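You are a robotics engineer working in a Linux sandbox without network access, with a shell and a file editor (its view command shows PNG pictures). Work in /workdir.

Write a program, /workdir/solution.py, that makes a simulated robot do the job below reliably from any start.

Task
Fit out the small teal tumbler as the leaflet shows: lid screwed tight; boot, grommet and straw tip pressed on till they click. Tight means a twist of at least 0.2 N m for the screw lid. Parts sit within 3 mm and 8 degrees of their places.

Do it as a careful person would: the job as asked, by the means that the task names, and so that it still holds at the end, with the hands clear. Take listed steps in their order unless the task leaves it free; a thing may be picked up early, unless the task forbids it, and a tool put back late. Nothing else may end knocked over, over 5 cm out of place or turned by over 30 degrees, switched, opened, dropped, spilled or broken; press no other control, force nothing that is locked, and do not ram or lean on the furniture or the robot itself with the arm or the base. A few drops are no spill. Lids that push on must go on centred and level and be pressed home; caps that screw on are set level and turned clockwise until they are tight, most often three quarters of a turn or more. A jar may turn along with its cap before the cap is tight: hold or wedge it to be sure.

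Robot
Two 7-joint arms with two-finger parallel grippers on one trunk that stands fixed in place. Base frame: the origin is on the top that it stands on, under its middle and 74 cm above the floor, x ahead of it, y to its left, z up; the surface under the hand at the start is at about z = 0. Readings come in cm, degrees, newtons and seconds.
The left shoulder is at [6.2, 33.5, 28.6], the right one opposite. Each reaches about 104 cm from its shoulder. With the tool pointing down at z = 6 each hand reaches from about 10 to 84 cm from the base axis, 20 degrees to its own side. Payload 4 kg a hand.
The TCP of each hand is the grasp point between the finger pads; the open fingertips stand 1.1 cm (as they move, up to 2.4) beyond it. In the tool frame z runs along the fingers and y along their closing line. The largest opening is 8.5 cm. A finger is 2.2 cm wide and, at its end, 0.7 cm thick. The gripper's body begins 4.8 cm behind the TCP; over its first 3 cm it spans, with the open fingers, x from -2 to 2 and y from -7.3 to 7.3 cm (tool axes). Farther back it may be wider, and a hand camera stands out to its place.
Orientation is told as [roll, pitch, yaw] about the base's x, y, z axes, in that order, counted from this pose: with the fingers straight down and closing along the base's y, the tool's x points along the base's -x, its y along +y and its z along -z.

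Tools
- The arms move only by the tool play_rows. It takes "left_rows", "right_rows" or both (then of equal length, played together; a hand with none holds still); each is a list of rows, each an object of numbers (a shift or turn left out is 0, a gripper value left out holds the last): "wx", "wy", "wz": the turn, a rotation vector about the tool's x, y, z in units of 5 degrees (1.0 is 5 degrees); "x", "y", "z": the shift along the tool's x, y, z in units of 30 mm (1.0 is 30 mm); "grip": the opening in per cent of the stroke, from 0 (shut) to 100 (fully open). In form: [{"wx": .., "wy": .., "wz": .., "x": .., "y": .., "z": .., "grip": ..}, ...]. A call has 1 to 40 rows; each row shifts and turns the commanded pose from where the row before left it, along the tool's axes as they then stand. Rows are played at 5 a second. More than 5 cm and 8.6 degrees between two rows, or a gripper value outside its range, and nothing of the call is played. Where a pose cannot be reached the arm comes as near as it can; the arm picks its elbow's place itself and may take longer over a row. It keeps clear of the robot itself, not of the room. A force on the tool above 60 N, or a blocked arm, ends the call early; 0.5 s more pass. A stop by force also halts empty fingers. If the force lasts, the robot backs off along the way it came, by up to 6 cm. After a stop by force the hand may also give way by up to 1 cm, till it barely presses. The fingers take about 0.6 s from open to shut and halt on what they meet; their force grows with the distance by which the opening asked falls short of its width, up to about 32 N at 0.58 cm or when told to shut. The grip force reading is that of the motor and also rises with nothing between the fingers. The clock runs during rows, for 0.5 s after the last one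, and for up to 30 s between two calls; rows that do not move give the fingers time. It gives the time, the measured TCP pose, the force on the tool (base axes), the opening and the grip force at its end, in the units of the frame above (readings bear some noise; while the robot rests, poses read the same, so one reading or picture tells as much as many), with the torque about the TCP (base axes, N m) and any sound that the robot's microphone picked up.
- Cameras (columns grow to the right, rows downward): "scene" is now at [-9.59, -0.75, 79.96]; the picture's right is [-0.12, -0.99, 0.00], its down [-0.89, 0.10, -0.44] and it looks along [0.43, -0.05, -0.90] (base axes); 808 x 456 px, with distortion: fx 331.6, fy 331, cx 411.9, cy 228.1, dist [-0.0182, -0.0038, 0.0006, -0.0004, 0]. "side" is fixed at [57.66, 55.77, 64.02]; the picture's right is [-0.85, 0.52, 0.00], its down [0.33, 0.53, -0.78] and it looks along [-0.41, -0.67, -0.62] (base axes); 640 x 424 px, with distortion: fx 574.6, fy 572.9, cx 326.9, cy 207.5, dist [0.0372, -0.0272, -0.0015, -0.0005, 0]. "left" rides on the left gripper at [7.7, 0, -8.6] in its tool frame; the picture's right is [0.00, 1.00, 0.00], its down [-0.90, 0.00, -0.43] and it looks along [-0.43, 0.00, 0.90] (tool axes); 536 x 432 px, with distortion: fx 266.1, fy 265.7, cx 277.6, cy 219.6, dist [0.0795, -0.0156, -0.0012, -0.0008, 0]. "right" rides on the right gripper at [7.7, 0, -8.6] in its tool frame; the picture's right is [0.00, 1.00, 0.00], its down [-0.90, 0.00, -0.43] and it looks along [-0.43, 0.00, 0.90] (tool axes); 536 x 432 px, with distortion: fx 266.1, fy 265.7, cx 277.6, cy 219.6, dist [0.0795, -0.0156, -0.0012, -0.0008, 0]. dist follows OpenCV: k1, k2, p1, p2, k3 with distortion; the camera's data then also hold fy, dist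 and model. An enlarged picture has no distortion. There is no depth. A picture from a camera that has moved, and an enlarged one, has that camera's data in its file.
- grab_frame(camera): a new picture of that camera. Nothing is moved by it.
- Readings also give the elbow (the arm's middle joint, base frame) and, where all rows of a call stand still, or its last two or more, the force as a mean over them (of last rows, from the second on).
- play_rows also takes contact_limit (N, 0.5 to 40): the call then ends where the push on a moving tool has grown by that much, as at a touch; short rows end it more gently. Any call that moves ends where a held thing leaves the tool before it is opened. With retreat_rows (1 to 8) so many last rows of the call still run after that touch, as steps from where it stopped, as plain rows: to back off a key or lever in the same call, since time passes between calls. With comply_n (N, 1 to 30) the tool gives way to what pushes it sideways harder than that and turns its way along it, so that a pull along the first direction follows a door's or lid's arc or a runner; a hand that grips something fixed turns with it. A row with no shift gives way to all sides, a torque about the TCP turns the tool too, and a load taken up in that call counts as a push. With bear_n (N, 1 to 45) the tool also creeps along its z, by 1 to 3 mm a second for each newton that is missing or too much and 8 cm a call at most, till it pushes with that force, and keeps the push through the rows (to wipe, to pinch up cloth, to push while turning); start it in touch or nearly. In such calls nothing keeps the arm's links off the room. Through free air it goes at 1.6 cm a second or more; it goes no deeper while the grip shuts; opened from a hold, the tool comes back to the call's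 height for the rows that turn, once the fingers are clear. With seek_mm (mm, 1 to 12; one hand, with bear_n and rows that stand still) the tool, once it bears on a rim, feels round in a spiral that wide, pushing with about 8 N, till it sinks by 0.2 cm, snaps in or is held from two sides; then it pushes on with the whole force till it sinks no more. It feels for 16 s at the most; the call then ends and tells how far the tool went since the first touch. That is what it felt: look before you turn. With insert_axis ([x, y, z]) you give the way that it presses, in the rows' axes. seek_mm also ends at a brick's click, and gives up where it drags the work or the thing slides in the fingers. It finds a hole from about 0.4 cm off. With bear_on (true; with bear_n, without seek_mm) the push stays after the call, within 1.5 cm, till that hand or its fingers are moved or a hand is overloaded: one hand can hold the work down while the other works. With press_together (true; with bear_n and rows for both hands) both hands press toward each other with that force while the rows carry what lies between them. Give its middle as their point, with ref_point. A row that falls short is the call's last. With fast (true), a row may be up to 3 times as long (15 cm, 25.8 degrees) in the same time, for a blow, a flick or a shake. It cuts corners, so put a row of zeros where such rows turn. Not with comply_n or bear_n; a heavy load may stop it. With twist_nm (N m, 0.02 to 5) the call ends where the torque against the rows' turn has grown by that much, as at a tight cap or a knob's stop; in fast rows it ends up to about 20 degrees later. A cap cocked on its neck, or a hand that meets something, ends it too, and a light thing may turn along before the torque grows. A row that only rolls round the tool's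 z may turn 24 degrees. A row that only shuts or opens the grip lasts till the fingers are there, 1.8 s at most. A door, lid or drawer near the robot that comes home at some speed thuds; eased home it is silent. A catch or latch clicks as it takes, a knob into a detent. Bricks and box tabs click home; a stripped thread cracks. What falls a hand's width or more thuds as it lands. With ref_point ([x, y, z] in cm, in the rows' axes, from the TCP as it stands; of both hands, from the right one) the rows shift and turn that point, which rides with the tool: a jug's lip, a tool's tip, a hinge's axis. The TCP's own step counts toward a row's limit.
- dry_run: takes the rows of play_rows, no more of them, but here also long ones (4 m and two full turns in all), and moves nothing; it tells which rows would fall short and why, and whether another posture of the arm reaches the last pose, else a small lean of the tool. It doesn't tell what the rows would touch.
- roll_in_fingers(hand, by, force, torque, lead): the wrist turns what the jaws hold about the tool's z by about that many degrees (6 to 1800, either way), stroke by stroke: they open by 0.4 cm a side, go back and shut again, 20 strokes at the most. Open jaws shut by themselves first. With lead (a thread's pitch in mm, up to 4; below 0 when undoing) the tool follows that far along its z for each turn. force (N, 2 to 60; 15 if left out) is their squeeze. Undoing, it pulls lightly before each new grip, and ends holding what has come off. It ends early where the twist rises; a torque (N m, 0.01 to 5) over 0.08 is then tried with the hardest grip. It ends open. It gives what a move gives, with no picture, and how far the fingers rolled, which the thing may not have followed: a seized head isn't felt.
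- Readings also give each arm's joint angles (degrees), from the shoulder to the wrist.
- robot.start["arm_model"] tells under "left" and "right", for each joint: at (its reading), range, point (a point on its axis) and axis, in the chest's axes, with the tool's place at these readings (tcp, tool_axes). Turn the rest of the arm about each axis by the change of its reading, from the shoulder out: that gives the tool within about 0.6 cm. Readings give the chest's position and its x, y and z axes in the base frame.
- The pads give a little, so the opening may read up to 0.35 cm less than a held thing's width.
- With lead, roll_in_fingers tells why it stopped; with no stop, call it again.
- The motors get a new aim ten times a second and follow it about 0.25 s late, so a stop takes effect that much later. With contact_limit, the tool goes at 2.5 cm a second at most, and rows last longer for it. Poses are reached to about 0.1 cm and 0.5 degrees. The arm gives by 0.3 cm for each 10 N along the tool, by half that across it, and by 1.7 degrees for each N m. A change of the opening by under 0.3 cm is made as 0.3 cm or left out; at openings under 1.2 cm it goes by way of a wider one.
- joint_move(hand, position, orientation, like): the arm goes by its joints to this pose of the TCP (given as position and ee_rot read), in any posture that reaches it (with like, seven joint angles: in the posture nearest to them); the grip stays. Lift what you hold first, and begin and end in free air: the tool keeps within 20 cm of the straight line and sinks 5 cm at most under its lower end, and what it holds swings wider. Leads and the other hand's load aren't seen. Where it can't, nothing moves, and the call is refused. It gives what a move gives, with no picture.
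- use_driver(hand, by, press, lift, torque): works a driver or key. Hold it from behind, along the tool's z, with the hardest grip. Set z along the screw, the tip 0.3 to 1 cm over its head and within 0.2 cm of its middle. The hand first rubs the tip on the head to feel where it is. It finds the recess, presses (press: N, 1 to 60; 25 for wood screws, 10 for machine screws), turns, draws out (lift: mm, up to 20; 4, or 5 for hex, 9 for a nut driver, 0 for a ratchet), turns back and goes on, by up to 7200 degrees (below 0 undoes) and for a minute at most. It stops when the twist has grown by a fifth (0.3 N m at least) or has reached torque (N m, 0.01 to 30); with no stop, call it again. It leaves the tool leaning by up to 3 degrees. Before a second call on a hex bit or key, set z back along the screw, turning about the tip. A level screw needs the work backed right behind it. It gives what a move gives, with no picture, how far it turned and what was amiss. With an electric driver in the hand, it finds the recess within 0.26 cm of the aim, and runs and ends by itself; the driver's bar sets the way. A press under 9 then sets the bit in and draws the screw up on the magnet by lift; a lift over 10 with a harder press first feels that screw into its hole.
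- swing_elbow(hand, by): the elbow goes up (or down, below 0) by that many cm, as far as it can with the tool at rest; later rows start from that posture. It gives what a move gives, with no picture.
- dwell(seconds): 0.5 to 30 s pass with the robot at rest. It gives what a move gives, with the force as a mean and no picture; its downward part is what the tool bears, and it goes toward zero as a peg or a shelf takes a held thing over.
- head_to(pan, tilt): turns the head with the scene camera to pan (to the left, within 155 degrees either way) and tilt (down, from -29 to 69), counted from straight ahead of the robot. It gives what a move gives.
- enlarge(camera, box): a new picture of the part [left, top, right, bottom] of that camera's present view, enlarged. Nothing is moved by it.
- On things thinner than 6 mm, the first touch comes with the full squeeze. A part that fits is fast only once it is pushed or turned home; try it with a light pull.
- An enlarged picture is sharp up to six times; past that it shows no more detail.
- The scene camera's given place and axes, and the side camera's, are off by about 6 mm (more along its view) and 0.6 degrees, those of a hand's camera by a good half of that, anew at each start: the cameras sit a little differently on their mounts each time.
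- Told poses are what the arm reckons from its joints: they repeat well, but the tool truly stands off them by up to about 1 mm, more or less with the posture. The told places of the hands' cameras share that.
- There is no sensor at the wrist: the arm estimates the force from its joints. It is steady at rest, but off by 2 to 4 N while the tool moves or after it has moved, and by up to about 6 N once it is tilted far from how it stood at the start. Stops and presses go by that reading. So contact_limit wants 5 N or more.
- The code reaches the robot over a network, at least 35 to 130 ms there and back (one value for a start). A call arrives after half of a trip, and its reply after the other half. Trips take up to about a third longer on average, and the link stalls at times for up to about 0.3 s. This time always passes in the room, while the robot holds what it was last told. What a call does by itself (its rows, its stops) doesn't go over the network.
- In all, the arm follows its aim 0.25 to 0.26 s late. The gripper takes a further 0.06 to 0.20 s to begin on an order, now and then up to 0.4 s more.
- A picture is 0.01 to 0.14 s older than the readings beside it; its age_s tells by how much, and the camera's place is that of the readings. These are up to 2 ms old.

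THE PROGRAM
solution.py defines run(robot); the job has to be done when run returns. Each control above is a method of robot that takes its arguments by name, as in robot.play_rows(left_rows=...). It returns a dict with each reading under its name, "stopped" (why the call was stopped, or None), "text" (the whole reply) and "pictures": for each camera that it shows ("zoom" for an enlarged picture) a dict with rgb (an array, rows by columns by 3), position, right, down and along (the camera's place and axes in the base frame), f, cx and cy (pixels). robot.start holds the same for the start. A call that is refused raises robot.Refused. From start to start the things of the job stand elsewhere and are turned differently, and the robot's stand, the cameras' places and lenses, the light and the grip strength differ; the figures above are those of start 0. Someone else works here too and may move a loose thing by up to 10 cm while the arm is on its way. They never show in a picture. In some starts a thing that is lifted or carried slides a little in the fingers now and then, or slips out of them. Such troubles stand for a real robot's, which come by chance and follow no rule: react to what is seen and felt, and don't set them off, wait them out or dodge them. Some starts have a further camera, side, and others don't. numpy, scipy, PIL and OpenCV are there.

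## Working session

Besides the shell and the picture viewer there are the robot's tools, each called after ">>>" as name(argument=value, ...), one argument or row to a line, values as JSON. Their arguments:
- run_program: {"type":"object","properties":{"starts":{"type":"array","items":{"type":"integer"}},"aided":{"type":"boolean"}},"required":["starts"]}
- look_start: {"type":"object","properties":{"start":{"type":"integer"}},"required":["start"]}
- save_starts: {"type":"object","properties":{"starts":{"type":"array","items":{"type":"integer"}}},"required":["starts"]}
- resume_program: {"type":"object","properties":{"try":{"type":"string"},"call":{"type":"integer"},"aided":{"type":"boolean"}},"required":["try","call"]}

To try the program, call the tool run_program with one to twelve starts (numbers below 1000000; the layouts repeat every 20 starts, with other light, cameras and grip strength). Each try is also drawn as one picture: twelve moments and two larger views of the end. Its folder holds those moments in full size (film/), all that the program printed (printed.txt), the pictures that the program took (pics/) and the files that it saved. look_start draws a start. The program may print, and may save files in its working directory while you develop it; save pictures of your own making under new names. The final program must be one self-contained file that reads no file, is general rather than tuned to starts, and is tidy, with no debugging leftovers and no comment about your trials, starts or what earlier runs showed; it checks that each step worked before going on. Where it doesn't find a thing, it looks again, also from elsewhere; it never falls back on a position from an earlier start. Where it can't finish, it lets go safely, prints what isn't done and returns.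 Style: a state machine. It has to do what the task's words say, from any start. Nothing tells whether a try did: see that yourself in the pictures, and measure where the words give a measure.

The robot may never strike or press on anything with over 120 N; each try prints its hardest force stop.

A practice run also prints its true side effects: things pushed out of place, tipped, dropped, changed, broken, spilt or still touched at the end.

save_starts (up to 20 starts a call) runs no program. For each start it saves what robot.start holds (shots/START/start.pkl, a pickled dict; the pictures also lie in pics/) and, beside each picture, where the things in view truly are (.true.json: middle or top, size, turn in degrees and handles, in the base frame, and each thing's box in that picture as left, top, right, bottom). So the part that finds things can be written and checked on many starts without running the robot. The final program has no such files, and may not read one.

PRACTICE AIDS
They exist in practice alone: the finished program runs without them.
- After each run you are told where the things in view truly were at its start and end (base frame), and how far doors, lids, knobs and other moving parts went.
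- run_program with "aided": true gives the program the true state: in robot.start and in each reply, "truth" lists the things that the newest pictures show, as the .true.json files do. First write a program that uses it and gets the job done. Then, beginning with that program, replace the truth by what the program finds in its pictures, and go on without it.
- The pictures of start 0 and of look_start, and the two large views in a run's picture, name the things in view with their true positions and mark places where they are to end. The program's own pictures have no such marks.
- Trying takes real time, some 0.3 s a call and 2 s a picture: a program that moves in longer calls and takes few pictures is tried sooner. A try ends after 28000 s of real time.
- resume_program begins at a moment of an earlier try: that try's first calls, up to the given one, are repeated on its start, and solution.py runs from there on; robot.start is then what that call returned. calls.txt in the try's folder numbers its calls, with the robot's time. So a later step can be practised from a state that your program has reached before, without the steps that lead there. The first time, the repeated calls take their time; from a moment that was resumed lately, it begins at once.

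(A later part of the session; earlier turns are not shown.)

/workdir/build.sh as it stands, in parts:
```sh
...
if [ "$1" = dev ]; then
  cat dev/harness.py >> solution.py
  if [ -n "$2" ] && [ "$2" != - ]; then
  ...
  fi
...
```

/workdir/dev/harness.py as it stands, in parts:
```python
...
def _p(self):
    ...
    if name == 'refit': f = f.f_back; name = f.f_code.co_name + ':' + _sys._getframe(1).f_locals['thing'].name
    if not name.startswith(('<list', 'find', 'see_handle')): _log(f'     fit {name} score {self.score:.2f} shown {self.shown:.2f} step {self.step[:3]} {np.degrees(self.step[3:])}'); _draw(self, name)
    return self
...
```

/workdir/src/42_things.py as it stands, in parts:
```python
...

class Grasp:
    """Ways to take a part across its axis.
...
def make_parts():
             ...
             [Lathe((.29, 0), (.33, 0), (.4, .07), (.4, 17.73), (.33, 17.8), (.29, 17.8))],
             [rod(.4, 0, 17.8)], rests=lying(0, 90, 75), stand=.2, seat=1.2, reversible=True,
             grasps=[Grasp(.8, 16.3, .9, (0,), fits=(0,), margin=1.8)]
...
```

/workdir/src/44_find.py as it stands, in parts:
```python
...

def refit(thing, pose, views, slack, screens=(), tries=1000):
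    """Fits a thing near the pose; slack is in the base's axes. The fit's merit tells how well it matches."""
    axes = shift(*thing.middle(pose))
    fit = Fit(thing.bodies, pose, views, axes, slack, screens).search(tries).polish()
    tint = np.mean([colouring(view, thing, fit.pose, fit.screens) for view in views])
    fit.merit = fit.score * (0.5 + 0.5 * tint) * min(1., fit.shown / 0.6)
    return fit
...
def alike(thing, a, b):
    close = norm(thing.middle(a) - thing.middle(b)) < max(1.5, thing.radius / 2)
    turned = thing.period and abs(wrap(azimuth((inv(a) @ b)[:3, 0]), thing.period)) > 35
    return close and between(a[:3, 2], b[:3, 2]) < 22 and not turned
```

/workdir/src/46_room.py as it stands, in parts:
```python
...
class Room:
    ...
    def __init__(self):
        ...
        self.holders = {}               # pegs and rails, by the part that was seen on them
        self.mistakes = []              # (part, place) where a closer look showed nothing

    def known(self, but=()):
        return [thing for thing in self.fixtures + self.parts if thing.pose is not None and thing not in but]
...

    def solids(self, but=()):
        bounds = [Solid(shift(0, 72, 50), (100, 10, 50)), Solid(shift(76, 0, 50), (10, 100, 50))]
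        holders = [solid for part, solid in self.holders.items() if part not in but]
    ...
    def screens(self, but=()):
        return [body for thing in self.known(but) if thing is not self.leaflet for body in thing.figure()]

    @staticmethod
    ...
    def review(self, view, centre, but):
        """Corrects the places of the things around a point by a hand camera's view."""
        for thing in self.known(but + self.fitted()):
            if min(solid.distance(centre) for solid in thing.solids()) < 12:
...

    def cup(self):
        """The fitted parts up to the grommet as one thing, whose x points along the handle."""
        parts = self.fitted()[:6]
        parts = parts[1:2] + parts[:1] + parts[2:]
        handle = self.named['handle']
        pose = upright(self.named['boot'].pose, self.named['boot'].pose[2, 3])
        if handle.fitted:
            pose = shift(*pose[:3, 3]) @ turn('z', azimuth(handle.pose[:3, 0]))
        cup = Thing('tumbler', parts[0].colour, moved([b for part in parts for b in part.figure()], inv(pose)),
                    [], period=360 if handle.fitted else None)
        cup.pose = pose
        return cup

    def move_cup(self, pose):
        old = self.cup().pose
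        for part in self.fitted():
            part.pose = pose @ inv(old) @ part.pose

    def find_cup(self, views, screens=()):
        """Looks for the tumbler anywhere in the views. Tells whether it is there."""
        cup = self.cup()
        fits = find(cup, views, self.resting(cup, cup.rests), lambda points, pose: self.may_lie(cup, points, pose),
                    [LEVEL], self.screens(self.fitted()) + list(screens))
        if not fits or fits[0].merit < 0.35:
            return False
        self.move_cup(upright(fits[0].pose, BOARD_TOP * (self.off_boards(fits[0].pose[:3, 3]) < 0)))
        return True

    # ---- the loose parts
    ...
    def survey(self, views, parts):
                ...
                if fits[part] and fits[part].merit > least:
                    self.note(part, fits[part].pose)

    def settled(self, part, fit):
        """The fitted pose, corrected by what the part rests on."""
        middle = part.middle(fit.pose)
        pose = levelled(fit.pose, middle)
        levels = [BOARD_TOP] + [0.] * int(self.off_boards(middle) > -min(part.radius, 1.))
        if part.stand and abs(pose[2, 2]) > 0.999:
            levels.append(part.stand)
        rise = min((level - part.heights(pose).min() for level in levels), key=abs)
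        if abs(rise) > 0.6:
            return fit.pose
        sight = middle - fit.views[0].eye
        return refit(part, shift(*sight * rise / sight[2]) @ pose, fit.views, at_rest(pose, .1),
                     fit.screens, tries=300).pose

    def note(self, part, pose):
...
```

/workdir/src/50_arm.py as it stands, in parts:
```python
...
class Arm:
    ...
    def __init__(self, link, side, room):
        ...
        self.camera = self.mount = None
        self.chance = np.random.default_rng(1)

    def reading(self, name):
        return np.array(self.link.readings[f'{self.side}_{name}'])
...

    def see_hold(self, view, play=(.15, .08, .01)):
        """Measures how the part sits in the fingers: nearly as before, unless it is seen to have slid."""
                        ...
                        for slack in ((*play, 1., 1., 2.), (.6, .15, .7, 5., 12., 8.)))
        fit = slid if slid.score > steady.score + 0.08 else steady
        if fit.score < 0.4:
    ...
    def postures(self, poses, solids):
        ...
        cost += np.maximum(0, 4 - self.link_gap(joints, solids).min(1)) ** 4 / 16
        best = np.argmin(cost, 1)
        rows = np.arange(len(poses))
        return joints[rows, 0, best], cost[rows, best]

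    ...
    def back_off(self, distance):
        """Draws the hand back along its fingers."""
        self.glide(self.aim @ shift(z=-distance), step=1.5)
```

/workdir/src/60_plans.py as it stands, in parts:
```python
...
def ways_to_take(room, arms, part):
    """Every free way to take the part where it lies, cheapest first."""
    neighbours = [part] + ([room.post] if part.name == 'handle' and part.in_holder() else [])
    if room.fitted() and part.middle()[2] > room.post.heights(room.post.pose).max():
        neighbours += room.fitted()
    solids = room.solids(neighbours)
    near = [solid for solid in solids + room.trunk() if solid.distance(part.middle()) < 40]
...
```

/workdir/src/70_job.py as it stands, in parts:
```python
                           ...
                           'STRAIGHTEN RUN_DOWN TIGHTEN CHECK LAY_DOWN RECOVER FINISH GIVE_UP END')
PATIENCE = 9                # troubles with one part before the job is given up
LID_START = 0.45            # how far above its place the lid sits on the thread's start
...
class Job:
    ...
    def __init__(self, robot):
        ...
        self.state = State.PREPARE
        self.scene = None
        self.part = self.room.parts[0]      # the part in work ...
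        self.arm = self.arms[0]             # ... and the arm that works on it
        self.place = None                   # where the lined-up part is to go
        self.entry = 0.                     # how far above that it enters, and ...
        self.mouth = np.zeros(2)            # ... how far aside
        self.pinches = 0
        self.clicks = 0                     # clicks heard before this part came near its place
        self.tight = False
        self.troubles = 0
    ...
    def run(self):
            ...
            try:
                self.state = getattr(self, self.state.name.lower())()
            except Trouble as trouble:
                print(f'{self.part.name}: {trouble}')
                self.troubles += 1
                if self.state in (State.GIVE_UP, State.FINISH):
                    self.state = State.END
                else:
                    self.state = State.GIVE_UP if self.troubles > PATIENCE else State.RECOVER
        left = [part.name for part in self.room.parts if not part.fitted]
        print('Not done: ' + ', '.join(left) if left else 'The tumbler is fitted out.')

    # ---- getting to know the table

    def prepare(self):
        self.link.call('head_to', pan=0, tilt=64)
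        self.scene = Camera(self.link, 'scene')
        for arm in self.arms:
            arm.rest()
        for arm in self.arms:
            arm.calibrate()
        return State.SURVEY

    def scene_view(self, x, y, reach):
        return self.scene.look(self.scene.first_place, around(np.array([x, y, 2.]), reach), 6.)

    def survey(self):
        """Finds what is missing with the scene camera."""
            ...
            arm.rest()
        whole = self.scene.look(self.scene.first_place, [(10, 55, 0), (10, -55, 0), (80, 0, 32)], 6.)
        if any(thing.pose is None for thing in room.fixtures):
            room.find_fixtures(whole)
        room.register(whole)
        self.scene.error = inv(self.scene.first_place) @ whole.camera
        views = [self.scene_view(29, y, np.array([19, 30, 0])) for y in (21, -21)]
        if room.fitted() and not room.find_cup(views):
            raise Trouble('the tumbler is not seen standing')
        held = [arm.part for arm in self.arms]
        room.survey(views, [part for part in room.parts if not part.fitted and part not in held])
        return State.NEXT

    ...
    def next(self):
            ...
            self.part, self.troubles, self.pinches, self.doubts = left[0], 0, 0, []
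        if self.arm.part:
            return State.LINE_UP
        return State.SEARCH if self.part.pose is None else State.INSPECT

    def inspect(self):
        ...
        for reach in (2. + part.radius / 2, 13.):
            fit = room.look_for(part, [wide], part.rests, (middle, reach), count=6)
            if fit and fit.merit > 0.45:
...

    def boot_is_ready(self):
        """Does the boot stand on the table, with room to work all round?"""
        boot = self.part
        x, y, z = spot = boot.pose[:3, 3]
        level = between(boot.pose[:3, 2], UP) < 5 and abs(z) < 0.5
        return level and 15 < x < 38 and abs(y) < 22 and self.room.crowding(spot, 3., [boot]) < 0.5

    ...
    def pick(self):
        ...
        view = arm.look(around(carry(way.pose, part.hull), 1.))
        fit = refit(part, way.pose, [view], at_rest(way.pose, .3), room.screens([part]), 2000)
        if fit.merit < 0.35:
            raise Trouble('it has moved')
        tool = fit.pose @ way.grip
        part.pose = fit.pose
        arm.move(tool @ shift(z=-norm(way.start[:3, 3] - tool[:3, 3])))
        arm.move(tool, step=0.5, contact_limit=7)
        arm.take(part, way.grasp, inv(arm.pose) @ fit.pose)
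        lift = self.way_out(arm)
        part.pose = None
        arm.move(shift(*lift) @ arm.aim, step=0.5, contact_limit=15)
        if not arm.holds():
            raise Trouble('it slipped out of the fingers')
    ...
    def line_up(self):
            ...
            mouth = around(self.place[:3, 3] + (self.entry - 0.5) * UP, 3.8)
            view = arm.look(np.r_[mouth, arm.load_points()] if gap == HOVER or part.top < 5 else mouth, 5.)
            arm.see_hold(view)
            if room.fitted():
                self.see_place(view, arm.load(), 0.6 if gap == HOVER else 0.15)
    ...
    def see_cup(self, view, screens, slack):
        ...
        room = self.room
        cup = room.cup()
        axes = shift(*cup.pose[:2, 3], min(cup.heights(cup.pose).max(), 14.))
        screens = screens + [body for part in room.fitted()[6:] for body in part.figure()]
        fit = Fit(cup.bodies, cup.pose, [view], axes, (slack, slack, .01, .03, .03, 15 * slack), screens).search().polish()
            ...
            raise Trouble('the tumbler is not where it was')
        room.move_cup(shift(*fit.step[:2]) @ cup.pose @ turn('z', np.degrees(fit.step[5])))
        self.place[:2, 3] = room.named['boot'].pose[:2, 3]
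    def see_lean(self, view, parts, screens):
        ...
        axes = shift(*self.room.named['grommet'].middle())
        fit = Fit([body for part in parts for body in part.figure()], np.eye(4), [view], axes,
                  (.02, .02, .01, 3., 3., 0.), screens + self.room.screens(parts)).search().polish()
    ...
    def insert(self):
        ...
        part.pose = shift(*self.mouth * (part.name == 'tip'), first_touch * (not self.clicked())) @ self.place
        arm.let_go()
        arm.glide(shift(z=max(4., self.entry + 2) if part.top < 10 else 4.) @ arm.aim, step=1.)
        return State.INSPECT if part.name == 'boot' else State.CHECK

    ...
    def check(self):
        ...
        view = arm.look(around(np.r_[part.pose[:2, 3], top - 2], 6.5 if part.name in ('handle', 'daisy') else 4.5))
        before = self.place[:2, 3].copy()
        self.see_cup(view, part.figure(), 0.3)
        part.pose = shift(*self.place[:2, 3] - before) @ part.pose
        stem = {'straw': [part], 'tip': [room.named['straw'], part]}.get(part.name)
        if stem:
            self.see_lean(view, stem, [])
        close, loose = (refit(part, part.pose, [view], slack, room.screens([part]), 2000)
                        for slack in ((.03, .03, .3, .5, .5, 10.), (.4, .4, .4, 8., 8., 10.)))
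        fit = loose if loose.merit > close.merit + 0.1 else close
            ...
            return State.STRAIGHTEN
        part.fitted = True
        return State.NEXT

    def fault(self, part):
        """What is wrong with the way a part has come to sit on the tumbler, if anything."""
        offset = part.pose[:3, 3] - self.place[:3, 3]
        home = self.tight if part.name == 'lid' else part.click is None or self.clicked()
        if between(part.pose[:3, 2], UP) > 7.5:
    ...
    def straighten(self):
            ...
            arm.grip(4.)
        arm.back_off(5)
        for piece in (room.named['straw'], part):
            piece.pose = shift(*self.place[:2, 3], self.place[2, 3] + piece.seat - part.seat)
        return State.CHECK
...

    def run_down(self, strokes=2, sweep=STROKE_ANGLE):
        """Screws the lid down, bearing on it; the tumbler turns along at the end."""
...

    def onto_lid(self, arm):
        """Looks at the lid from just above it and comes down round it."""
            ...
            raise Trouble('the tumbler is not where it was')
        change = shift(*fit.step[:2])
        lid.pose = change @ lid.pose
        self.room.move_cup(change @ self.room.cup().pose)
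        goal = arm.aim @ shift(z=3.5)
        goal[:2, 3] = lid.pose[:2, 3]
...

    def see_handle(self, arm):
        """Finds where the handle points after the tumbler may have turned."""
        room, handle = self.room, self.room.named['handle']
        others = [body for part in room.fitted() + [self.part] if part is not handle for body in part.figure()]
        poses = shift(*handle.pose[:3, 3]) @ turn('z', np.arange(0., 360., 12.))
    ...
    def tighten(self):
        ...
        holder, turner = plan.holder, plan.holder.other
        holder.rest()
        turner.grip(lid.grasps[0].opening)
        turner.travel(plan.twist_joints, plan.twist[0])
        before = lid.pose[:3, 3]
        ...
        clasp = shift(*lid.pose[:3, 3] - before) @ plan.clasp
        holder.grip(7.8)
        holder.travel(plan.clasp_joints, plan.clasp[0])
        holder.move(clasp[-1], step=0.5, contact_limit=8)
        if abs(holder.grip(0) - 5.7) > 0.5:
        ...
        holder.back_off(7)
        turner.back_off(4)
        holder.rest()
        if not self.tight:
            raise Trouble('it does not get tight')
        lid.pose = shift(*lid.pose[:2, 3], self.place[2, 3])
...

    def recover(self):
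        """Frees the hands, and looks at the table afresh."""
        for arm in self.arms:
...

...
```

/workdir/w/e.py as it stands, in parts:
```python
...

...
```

View /workdir/w/m.png

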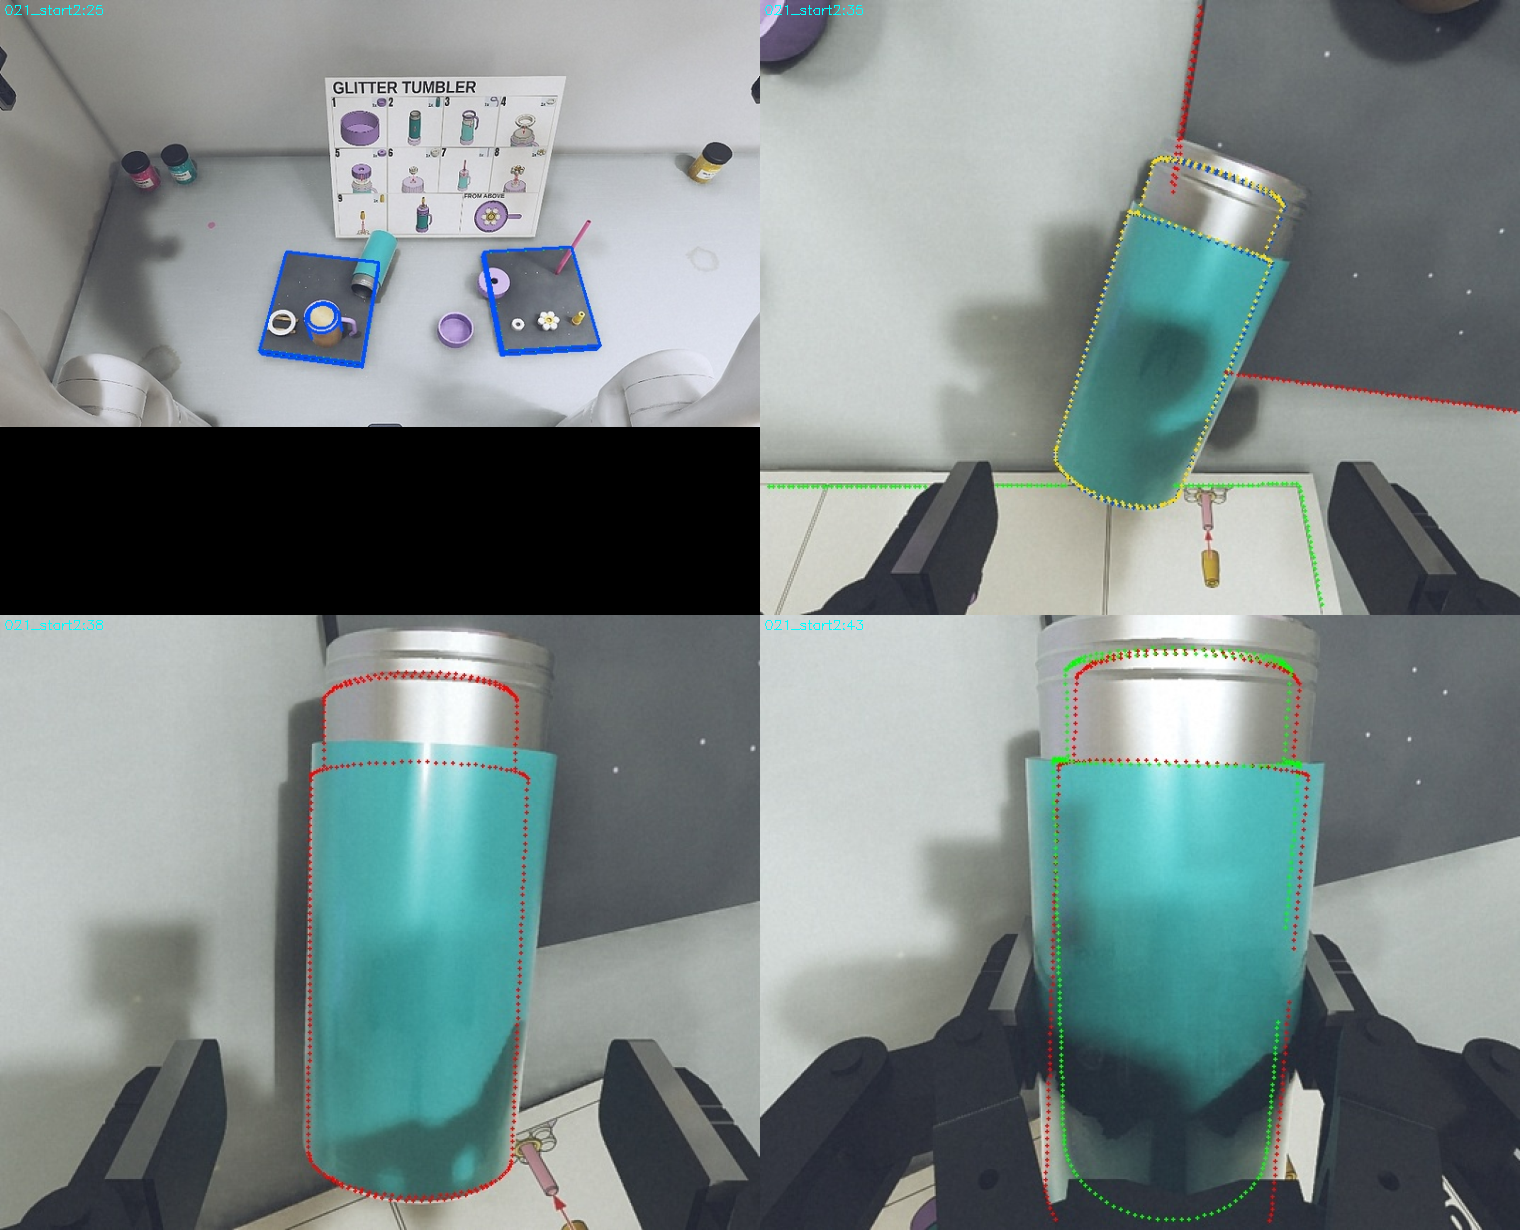

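```bash
cd /workdir; cat > w/e1.py <<'E'
import sys; sys.path.insert(0,'/workdir/w')
from ed import sub
# A: levels
sub('42',"rests=lying(0, 90, 75), stand=.2","rests=lying(90, 78), stand=.2")
sub('44',"""    close = norm(thing.middle(a) - thing.middle(b)) < max(1.5, thing.radius / 2)
""","""    apart = thing.middle(a) - thing.middle(b)
    close = norm(apart) < max(1.5, thing.radius / 2) and abs(apart[2]) < 1.2
""")
sub('44',"""def refit(thing, pose, views, slack, screens=(), tries=1000):""","""def refit(thing, pose, views, slack, screens=(), tries=1000, enough=0.6):""")
sub('44',"""    \"\"\"Fits a thing near the pose; slack is in the base's axes. The fit's merit tells how well it matches.\"\"\"
""","""    \"\"\"Fits a thing near the pose, with slack in the base's axes.

    The fit's merit tells how well it matches; it is lower unless enough of the thing shows.\"\"\"
""")
sub('44',"fit.shown / 0.6)","fit.shown / enough)")
sub('46',"""        self.mistakes = []              # (part, place) where a closer look showed nothing
""","""        self.mistakes = []              # (part, place) where a closer look showed nothing
        self.placed = None              # a part on the tumbler that is not yet found to sit right
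""")
sub('46',"""    def solids(self, but=()):
""","""    def stack(self):
        return [part for part in self.parts if part.fitted or part is self.placed]

    def solids(self, but=()):
""")
sub('46',"for thing in self.known(but + self.fitted()):","for thing in self.known(but + self.stack()):")
sub('46','''    def cup(self):
        """The fitted parts up to the grommet as one thing, whose x points along the handle."""
        parts = self.fitted()[:6]
        parts = parts[1:2] + parts[:1] + parts[2:]
        handle = self.named['handle']
        pose = upright(self.named['boot'].pose, self.named['boot'].pose[2, 3])
        if handle.fitted:
            pose = shift(*pose[:3, 3]) @ turn('z', azimuth(handle.pose[:3, 0]))
        cup = Thing('tumbler', parts[0].colour, moved([b for part in parts for b in part.figure()], inv(pose)),
                    [], period=360 if handle.fitted else None)
        cup.pose = pose
        return cup

    def move_cup(self, pose):
        old = self.cup().pose
        for part in self.fitted():
            part.pose = pose @ inv(old) @ part.pose
''','''    def cup(self, parts):
        """The parts up to the grommet as one thing."""
        parts = parts[1:2] + parts[:1] + parts[2:6]
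        pose = shift(*self.named['boot'].pose[:3, 3])
        cup = Thing('tumbler', parts[0].colour, moved(figures(parts), inv(pose)), [],
                    period=360 if self.named['handle'] in parts else None)
        cup.pose = pose
        return cup

    def move_cup(self, change):
        for part in self.stack():
            part.pose = change @ part.pose
''')
sub('46','''        cup = self.cup()
        fits = find(cup, views, self.resting(cup, cup.rests), lambda points, pose: self.may_lie(cup, points, pose),
                    [LEVEL], self.screens(self.fitted()) + list(screens))
        if not fits or fits[0].merit < 0.35:
            return False
        self.move_cup(upright(fits[0].pose, BOARD_TOP * (self.off_boards(fits[0].pose[:3, 3]) < 0)))
        return True
''','''        cup = self.cup(self.stack())
        fits = find(cup, views, self.resting(cup, cup.rests), lambda points, pose: self.may_lie(cup, points, pose),
                    [LEVEL], self.screens(self.parts), count=6)
        if not fits or fits[0].merit < 0.3:
            return False
        level = BOARD_TOP * (self.off_boards(fits[0].pose[:3, 3]) < 0)
        self.move_cup(upright(fits[0].pose, level) @ inv(cup.pose))
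        return True
''')
sub('46',"def find_cup(self, views, screens=()):","def find_cup(self, views):")
sub('46',"""        return [body for thing in self.known(but) if thing is not self.leaflet for body in thing.figure()]
""","""        return figures(thing for thing in self.known(but) if thing is not self.leaflet)
""")
sub('46',"self.note(part, fits[part].pose)","self.note(part, self.settled(part, fits[part]))")
sub('46','''        """The fitted pose, corrected by what the part rests on."""
        middle = part.middle(fit.pose)
        pose = levelled(fit.pose, middle)
        levels = [BOARD_TOP] + [0.] * int(self.off_boards(middle) > -min(part.radius, 1.))
        if part.stand and abs(pose[2, 2]) > 0.999:
            levels.append(part.stand)
        rise = min((level - part.heights(pose).min() for level in levels), key=abs)
        if abs(rise) > 0.6:
            return fit.pose
        sight = middle - fit.views[0].eye
        return refit(part, shift(*sight * rise / sight[2]) @ pose, fit.views, at_rest(pose, .1),
                     fit.screens, tries=300).pose
''','''        """The pose, along the fit's line of sight, in which the part best rests on something."""
        middle = part.middle(fit.pose)
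        pose, sight = levelled(fit.pose, middle, 6.), middle - fit.views[0].eye
        off, on_end = self.off_boards(middle), abs(pose[2, 2]) > 0.999
        levels = {BOARD_TOP: off < 1.5, 0.: off > -min(part.radius, 1.5)}
        if on_end and part.stand:
            levels = {**(levels if (0, 0) in part.rests else {}), part.stand: off < 0}
        choices = [(fit.merit - 0.08, fit.pose)]
        for level in (level for level, possible in levels.items() if possible):
            rise = level - part.heights(pose).min()
            rested = refit(part, shift(*sight * rise / sight[2]) @ pose, fit.views, at_rest(pose, .15), fit.screens, 500)
            choices.append((rested.merit + 0.08 * (level == part.stand), rested.pose))
        return max(choices, key=lambda choice: choice[0])[1]
''')
sub('42','''class Grasp:''','''def figures(things):
    return [body for thing in things for body in thing.figure()]


class Grasp:''')
# arm
sub('50','''    def see_hold(self, view, play=(.15, .08, .01)):''','''    def see_hold(self, view, play=(.15, .08, .01), whole=True):''')
sub('50',"fit = slid if slid.score > steady.score + 0.08 else steady","fit = slid if whole and slid.score > steady.score + 0.08 else steady")
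sub('50',"""        best = np.argmin(cost, 1)
        rows = np.arange(len(poses))
""","""        cost += self.whim * self.chance.random(cost.shape[:1] + (1,))
        best = np.argmin(cost, 1)
        rows = np.arange(len(poses))
""")
sub('50',"""        self.chance = np.random.default_rng(1)
""","""        self.chance = np.random.default_rng(1)
        self.whim = 0.                  # how much chance has a say in the choice of a posture
""")
sub('50','''        self.glide(self.aim @ shift(z=-distance), step=1.5)
''','''        self.glide(self.aim @ shift(z=-distance), step=1.5)

    def retreat(self):
        """Draws the hand, with what it holds, into free air."""
        for _ in range(8):
            balls = place_balls(self.pose, self.tool_balls())
            if min(gap_to_solids(balls, self.room.solids()), gap_to_balls(balls, self.other.body_balls())) > 1.5:
                return
            way = UP if self.part else -self.pose[:3, 2]
            self.feel(shift(*2.5 * way) @ self.pose, 0.5, 12.)
''')
# job
sub('70',"""        self.link.call('head_to', pan=0, tilt=64)
        self.scene = Camera(self.link, 'scene')
        for arm in self.arms:
            arm.rest()
""","""        for arm in self.arms:
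            arm.rest()
""")
sub('70',"""    def scene_view(self, x, y, reach):
        return self.scene.look(self.scene.first_place, around(np.array([x, y, 2.]), reach), 6.)

""","")
sub('70',"""        whole = self.scene.look(self.scene.first_place, [(10, 55, 0), (10, -55, 0), (80, 0, 32)], 6.)
""","""        self.link.call('head_to', pan=HEAD_PANS[self.troubles % len(HEAD_PANS)], tilt=64)
        scene = Camera(self.link, 'scene')
        whole = scene.look(scene.first_place, [(10, 55, 0), (10, -55, 0), (80, 0, 32)], 6.)
""")
sub('70',"""        self.scene.error = inv(self.scene.first_place) @ whole.camera
        views = [self.scene_view(29, y, np.array([19, 30, 0])) for y in (21, -21)]
        if room.fitted() and not room.find_cup(views):
            raise Trouble('the tumbler is not seen standing')
        held = [arm.part for arm in self.arms]
        room.survey(views, [part for part in room.parts if not part.fitted and part not in held])
""","""        scene.error = inv(scene.first_place) @ whole.camera
        views = [scene.look(scene.first_place, around(np.array([29., y, 2.]), np.array([19, 30, 0])), 6.)
                 for y in (21, -21)]
        boot = room.named['boot']
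        if room.fitted() and not room.find_cup(views):
            if room.stack() != [boot]:
                raise Trouble('the tumbler is not seen standing')
            boot.fitted = False
        if room.stack() == [boot]:
            boot.fitted = self.boot_is_ready(slack=1.5)
        taken = room.stack() + [arm.part for arm in self.arms]
        room.survey(views, [part for part in room.parts if part not in taken])
""")
sub('70',"        self.scene = None\n","")
sub('70',"PATIENCE = 9 ","HEAD_PANS = (0, 0, 12, -12)\nPATIENCE = 9 ")
sub('70',"""        if self.arm.part:
            return State.LINE_UP
        return""","""        for arm in self.arms:
            arm.whim = min(1.5 * max(self.troubles - 1, 0), 4.)
        for self.arm in (arm for arm in self.arms if arm.part):
            return State.LINE_UP if self.arm.part is self.part else State.LAY_DOWN
        if self.room.placed:
            return State.CHECK
        return""")
sub('70',"(middle, reach), count=6)","(middle, reach), count=8)")
sub('70','''    def boot_is_ready(self):
        """Does the boot stand on the table, with room to work all round?"""
        boot = self.part
''','''    def boot_is_ready(self, slack=0.5):
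        """Does the boot stand on the table, with room to work all round?"""
        boot = self.room.named['boot']
''')
sub('70',"self.room.crowding(spot, 3., [boot]) < 0.5","self.room.crowding(spot, 3., [boot]) < slack")
sub('70',"""        arm.take(part, way.grasp, inv(arm.pose) @ fit.pose)
        lift = self.way_out(arm)
        part.pose = None
        arm.move(shift(*lift) @ arm.aim, step=0.5, contact_limit=15)
""","""        arm.take(part, way.grasp, inv(arm.pose) @ fit.pose)
        lift = (self.entry + 3) * UP if room.placed else self.way_out(arm)
        part.pose = room.placed = None
        arm.move(shift(*lift) @ arm.aim, step=0.5, contact_limit=15)
""")
sub('70',"room.screens([part]), 2000)\n        if fit.merit < 0.35:\n            raise Trouble('it has moved')","room.screens([part]), 2000, 0.3)\n        if fit.merit < 0.4:\n            raise Trouble('it has moved')")
sub('70',"""            view = arm.look(np.r_[mouth, arm.load_points()] if gap == HOVER or part.top < 5 else mouth, 5.)
            arm.see_hold(view)
""","""            whole = gap == HOVER or part.top < 5
            view = arm.look(np.r_[mouth, arm.load_points()] if whole else mouth, 5.)
            arm.see_hold(view, whole=whole)
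""")
sub('70',"""        cup = room.cup()
""","""        cup = room.cup(room.fitted())
""")
sub('70',"screens = screens + [body for part in room.fitted()[6:] for body in part.figure()]","screens = screens + figures(room.fitted()[6:])")
sub('70',"room.move_cup(shift(*fit.step[:2]) @ cup.pose @ turn('z', np.degrees(fit.step[5])))","room.move_cup(shift(*fit.step[:2]) @ cup.pose @ turn('z', np.degrees(fit.step[5])) @ inv(cup.pose))")
sub('70',"Fit([body for part in parts for body in part.figure()], np.eye(4)","Fit(figures(parts), np.eye(4)")
sub('70',"""        arm.let_go()
        arm.glide(shift(z=max(4.""","""        self.room.placed = part if part.name != 'boot' else None
        arm.let_go()
        arm.glide(shift(z=max(4.""")
sub('70',"return State.INSPECT if part.name == 'boot' else State.CHECK","return State.CHECK if self.room.placed else State.INSPECT")
sub('70',"""        before = self.place[:2, 3].copy()
        self.see_cup(view, part.figure(), 0.3)
        part.pose = shift(*self.place[:2, 3] - before) @ part.pose
""","""        self.see_cup(view, part.figure(), 0.4)
""")
sub('70',"slack, room.screens([part]), 2000)\n                        for","slack, room.screens([part]), 2000, 0.25)\n                        for")
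sub('70',"""        if fit.merit < 0.35:
            part.pose = None
            raise Trouble('it is not seen in its place')
        part.pose = fit.pose
        fault = self.fault(part)
        if fault:
            raise Trouble(fault)
""","""        if not (self.clicked() and part.click is not None):
            if fit.merit < 0.35:
                self.misses += 1
                if self.misses % 2 == 0:
                    part.pose = room.placed = None
                raise Trouble('it is not seen in its place')
            part.pose = fit.pose
            fault = self.fault(part)
            if fault:
                self.complain(fault)
                return State.PICK if self.troubles % 2 == 0 else State.NEXT
""")
sub('70',"""        part.fitted = True
        return State.NEXT

    def fault""","""        part.fitted, room.placed = True, None
        return State.NEXT

    def fault""")
sub('70',"self.tight if part.name == 'lid' else part.click is None or self.clicked()","self.tight if part.name == 'lid' else part.click is None")
sub('70',"""        change = shift(*fit.step[:2])
        lid.pose = change @ lid.pose
        self.room.move_cup(change @ self.room.cup().pose)
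""","""        self.room.move_cup(shift(*fit.step[:2]))
""")
sub('70',"others = [body for part in room.fitted() + [self.part] if part is not handle for body in part.figure()]","others = figures(part for part in room.stack() if part is not handle)")
sub('70',"""        holder.rest()
        turner.grip(lid.grasps[0].opening)
""","""        turner.rest()
        holder.grip(7.8)
        holder.travel(plan.clasp_joints, plan.clasp[0])
        turner.grip(lid.grasps[0].opening)
""")
sub('70',"""        holder.grip(7.8)
        holder.travel(plan.clasp_joints, plan.clasp[0])
        holder.move(clasp[-1]""","""        holder.move(clasp[0])
        holder.move(clasp[-1]""")
sub('70',"""        turner.back_off(4)
        holder.rest()
""","""        turner.back_off(4)
        turner.rest()
        holder.rest()
""")
sub('70',"""            self.troubles += 1
            return State.GIVE_UP if self.troubles > PATIENCE else self.run_down(1, 70.)
""","""            self.complain('the handle is in the way of a steadying hand')
            self.turn_lid(70.)
            self.see_handle()
            return State.TIGHTEN
""")
sub('70',"""            try:
                self.state = getattr(self, self.state.name.lower())()
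            except Trouble as trouble:
                print(f'{self.part.name}: {trouble}')
                self.troubles += 1
                if self.state in (State.GIVE_UP, State.FINISH):
                    self.state = State.END
                else:
                    self.state = State.GIVE_UP if self.troubles > PATIENCE else State.RECOVER
""","""            ending = self.state in (State.GIVE_UP, State.FINISH)
            try:
                self.state = getattr(self, self.state.name.lower())()
            except Trouble as trouble:
                self.complain(trouble)
                self.state = State.END if ending else State.RECOVER
            if self.troubles > PATIENCE and not ending:
                self.state = State.GIVE_UP
""")
sub('70',"""    # ---- getting to know the table
""","""    def complain(self, trouble):
        print(f'{self.part.name}: {trouble}')
        self.troubles += 1

    # ---- getting to know the table
""")
sub('70',"        self.pinches = 0\n","        self.pinches = 0\n        self.misses = 0\n")
s=open('/workdir/src/70_job.py').read()
a=s.index("    def run_down(");b=s.index("    def onto_lid")
s=s[:a]+'''    def run_down(self):
        """Screws the lid down; the tumbler turns along at the end."""
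        for _ in range(2):
            self.turn_lid(STROKE_ANGLE)
        self.see_handle()
        return State.TIGHTEN

    def turn_lid(self, sweep):
        """Turns the lid clockwise in one stroke of the wrist, bearing on it."""
        lid = self.part
        way = plan_turn(self.room, self.arms, sweep)
        if way is None:
            raise Trouble('no hand can turn it')
        arm, joints, start = way
        self.arm = arm
        arm.other.rest()
        arm.grip(lid.grasps[0].opening)
        arm.travel(joints, start)
        self.onto_lid(arm)
        arm.take(lid, lid.grasps[0], inv(arm.pose) @ lid.pose)
        arm.play([{'wz': 2.}] * int(sweep / 10), bear_n=8)
        arm.aim = arm.pose
        lid.pose = shift(z=max(-LID_START / 2, self.place[2, 3] - lid.pose[2, 3])) @ lid.pose
        arm.let_go()
        arm.back_off(3.5)

'''+s[b:]
a=s.index("    def recover(");b=s.index("    def finish")
s=s[:a]+'''    def recover(self):
        """Frees the hands, so that the table can be looked at afresh."""
        room = self.room
        for arm in self.arms:
            arm.aim = arm.pose
            if arm.part and not arm.holds() and not room.placed:
                over_cup = room.fitted() and norm((arm.pose @ arm.hold - self.place)[:2, 3]) < 2
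                arm.part.pose, room.placed = (self.place.copy(), arm.part) if over_cup else (None, None)
            if room.placed or not (arm.part and arm.holds()):
                arm.part = None
                arm.grip(max(arm.opening + 1.8, 3.))
        for arm in sorted(self.arms, key=lambda arm: arm.part is not None):
            arm.retreat()
        return State.SURVEY if all(arm.camera for arm in self.arms) else State.PREPARE

'''+s[b:]
open('/workdir/src/70_job.py','w').write(s)
sub('70','''    def see_handle(self, arm):
        """Finds where the handle points after the tumbler may have turned."""
        room, handle = self.room, self.room.named['handle']
''','''    def see_handle(self):
        """Finds where the handle points after the tumbler may have turned."""
        room, arm, handle = self.room, self.arm, self.room.named['handle']
''')
sub('70',"self.place = None                   # where","self.place = np.eye(4)              # where")
sub('70',"""        arm.back_off(5)
        return State.INSPECT
""","""        arm.back_off(5)
        return State.NEXT
""")
sub('70',"""        if self.arm.part:
            self.lay_down()
        return State.FINISH""","""        for self.arm in (arm for arm in self.arms if arm.part):
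            self.lay_down()
        return State.FINISH""")
sub('60',"""    neighbours = [part] + ([room.post] if part.name == 'handle' and part.in_holder() else [])
    if room.fitted() and part.middle()[2] > room.post.heights(room.post.pose).max():
        neighbours += room.fitted()
""","""    neighbours = room.stack() if room.placed else [part]
    if part.name == 'handle' and part.in_holder():
        neighbours.append(room.post)
""")
sub('dev/harness.py',"'<list', 'find'","'<list', '<genexpr>:x', 'find'")
E
python3 w/e1.py && ./build.sh dev && cat w/t9.py | head -40
```

```text
2258 solution.py
from vt import *
D=[d for d in load('01[67]*') if d['tag'] in('scene','tile')]; ims=[]
of=Room.look_for
def lf(s,part,*a,**k):
    f=of(s,part,*a,**k); part.m=getattr(part,'m','')+'/'+(f'{f.merit:.2f}' if f else '-'); return f
Room.look_for=lf
for i in range(0,len(D),3):
    d=D[i]; T=d['truth']
    if len(sys.argv)>1 and d['run'].split('start')[1] not in sys.argv[1:]: continue
    room=Room(); t=time.time(); v=overview(d); cast=colour_cast(d['pic']['rgb'])
    try: room.find_fixtures(v)
    except Trouble as e: print(d['run'],e); continue
    t1=time.time(); V=[View(e['pic'],told_camera(e['pic']),cast) for e in D[i+1:i+3]]; room.survey(V,room.parts)
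    E={p.name:(p.middle()-T[NAME[p.name]]['centre']) for p in room.parts if p.pose is not None}; m=np.median(list(E.values()),0)
    print(d['run'][9:],f'{t1-t:.1f} {time.time()-t1:.1f}',' '.join(f"{p.name[:3]}{p.m}"+(' NONE' if p.pose is None else (f" e{norm(E[p.name]-m):.1f}" if norm(E[p.name]-m)>.7 else '')+(f" t{between(p.pose[:3,2],UP):.0f}({T[NAME[p.name]]['tilt']})" if abs(between(p.pose[:3,2],UP)-T[NAME[p.name]]['tilt'])>8 else '')) for p in room.parts))
    ims+=[draw(w,[t.figure() for t in room.known()]) for w in V]
montage(ims[:4],2,808)
```

```bash
cd /workdir; cat > w/e2.py <<'E'
import sys; sys.path.insert(0,'/workdir/w')
from ed import sub
sub('70',"""            if fit.merit < 0.35:
                self.misses += 1
                if self.misses % 2 == 0:
                    part.pose = room.placed = None
                raise Trouble('it is not seen in its place')
            part.pose = fit.pose
            fault = self.fault(part)
            if fault:
                self.complain(fault)
                return State.PICK if self.troubles % 2 == 0 else State.NEXT
""","""            seen = fit.merit > 0.35
            fault = self.fault(fit.pose) if seen else 'it is not seen in its place'
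            self.unsure = bool(fault) and not self.unsure
            if fault:
                self.complain(fault)
            if self.unsure:
                return State.CHECK
            if not seen:
                part.pose = room.placed = None
                return State.SURVEY
            part.pose = fit.pose
            if fault:
                return State.PICK
""")
sub('70',"        self.misses = 0\n","        self.unsure = False                 # has one look shown a fault that a second has to confirm?\n")
sub('70',"""    def fault(self, part):
        \"\"\"What is wrong with the way a part has come to sit on the tumbler, if anything.\"\"\"
        offset = part.pose[:3, 3] - self.place[:3, 3]
""","""    def fault(self, pose):
        \"\"\"What is wrong, if anything, with the part sitting on the tumbler in that pose.\"\"\"
        part, offset = self.part, pose[:3, 3] - self.place[:3, 3]
""")
sub('70',"if between(part.pose[:3, 2], UP) > 7.5:","if between(pose[:3, 2], UP) > 7.5:")
sub('70',"(inv(self.room.named['handle'].pose) @ part.pose)","(inv(self.room.named['handle'].pose) @ pose)")
sub('70',"""        for arm in self.arms:
            arm.whim = min(1.5 * max(self.troubles - 1, 0), 4.)
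""","")
sub('70',"""            ending = self.state in""","""            for arm in self.arms:
                arm.whim = min(self.troubles, 4.)
            ending = self.state in""")
E
python3 w/e2.py && ./build.sh dev && cd w && timeout 550 python3 t9.py
```

```text
2261 solution.py
0 3.2 7.5 boo/0.80 tum/0.72 han/0.73 e0.9 sea/0.85 lid/0.81 gro/0.78 str/0.83 dai/0.65 tip/0.83
3 3.0 8.6 boo/0.80 tum/0.62 han/0.76 e0.9 sea/0.87 lid/0.83 gro/0.67 str/0.89 dai/0.78 tip/0.77
4 3.3 8.3 boo/0.83 tum/0.70 han/0.76 e0.9 sea/0.88 lid/0.70/0.68 e1.6 t23(33) gro/0.70 e1.9 str/0.86 dai/0.68 tip/0.84
7 3.3 7.6 boo/0.70 tum/0.72 han/0.76 e1.0 sea/0.88 lid/0.84 gro/0.64 str/0.86 dai/0.70 tip/0.88
21 3.1 9.2 boo/0.77 tum/0.74 han/0.82 e0.9 sea/0.77 lid/0.87 gro/0.72 str/0.90 dai/0.78 tip/0.78
22 3.2 8.3 boo/0.75 tum/0.80 han/0.74 e1.0 sea/0.85 lid/0.90 gro/0.71 str/0.86 dai/0.61 tip/0.59
25 3.1 9.3 boo/0.78 tum/0.74 han/0.78 sea/0.85 lid/0.90 gro/0.69 str/0.84 dai/0.70 tip/0.72
26 3.5 7.1 boo/0.71 tum/0.75 han/0.72 e1.0 sea/0.82 lid/0.85 gro/0.72 str/0.89 dai/0.72 tip/0.88
28 3.0 6.0 boo/0.79 tum/0.78 han/0.81 e0.9 sea/0.86 lid/0.88 gro/0.57 e1.8 t0(51) str/0.87 dai/0.75 tip/0.84
29 3.1 7.4 boo/0.70 tum/0.73 han/0.67 sea/0.84 lid/0.87 gro/0.63 str/0.84 dai/0.77 tip/0.82 e0.7
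31 3.1 8.5 boo/0.69 tum/0.81 han/0.72 e0.8 sea/0.86 lid/0.83 gro/0.57 e1.9 t0(51) str/0.90 dai/0.58 tip/0.84
32 3.1 8.8 boo/0.75 tum/0.66 han/0.76 e1.0 sea/0.85 lid/0.79 gro/0.55 e1.9 t0(51) str/0.87 dai/0.81 tip/0.81
35 3.3 9.7 boo/0.82 tum/0.75 han/0.79 e0.9 sea/0.84 lid/0.85 gro/0.64 t0(180) str/0.86 dai/0.77 tip/0.80 t14(0)
36 3.2 10.0 boo/0.52/0.58 e1.3 t24(0) tum/0.56 han/0.73 e1.1 sea/0.79 e1.1 lid/0.83 gro/0.58 str/0.82 dai/0.75 tip/0.86
38 3.2 6.6 boo/0.73 tum/0.67 han/0.77 e0.8 sea/0.80 lid/0.90 gro/0.61 str/0.89 dai/0.77 tip/0.85
39 3.3 8.8 boo/0.74 tum/0.77 han/0.76 e0.9 sea/0.87 lid/0.82 gro/0.69 str/0.89 dai/0.78 tip/0.82
```

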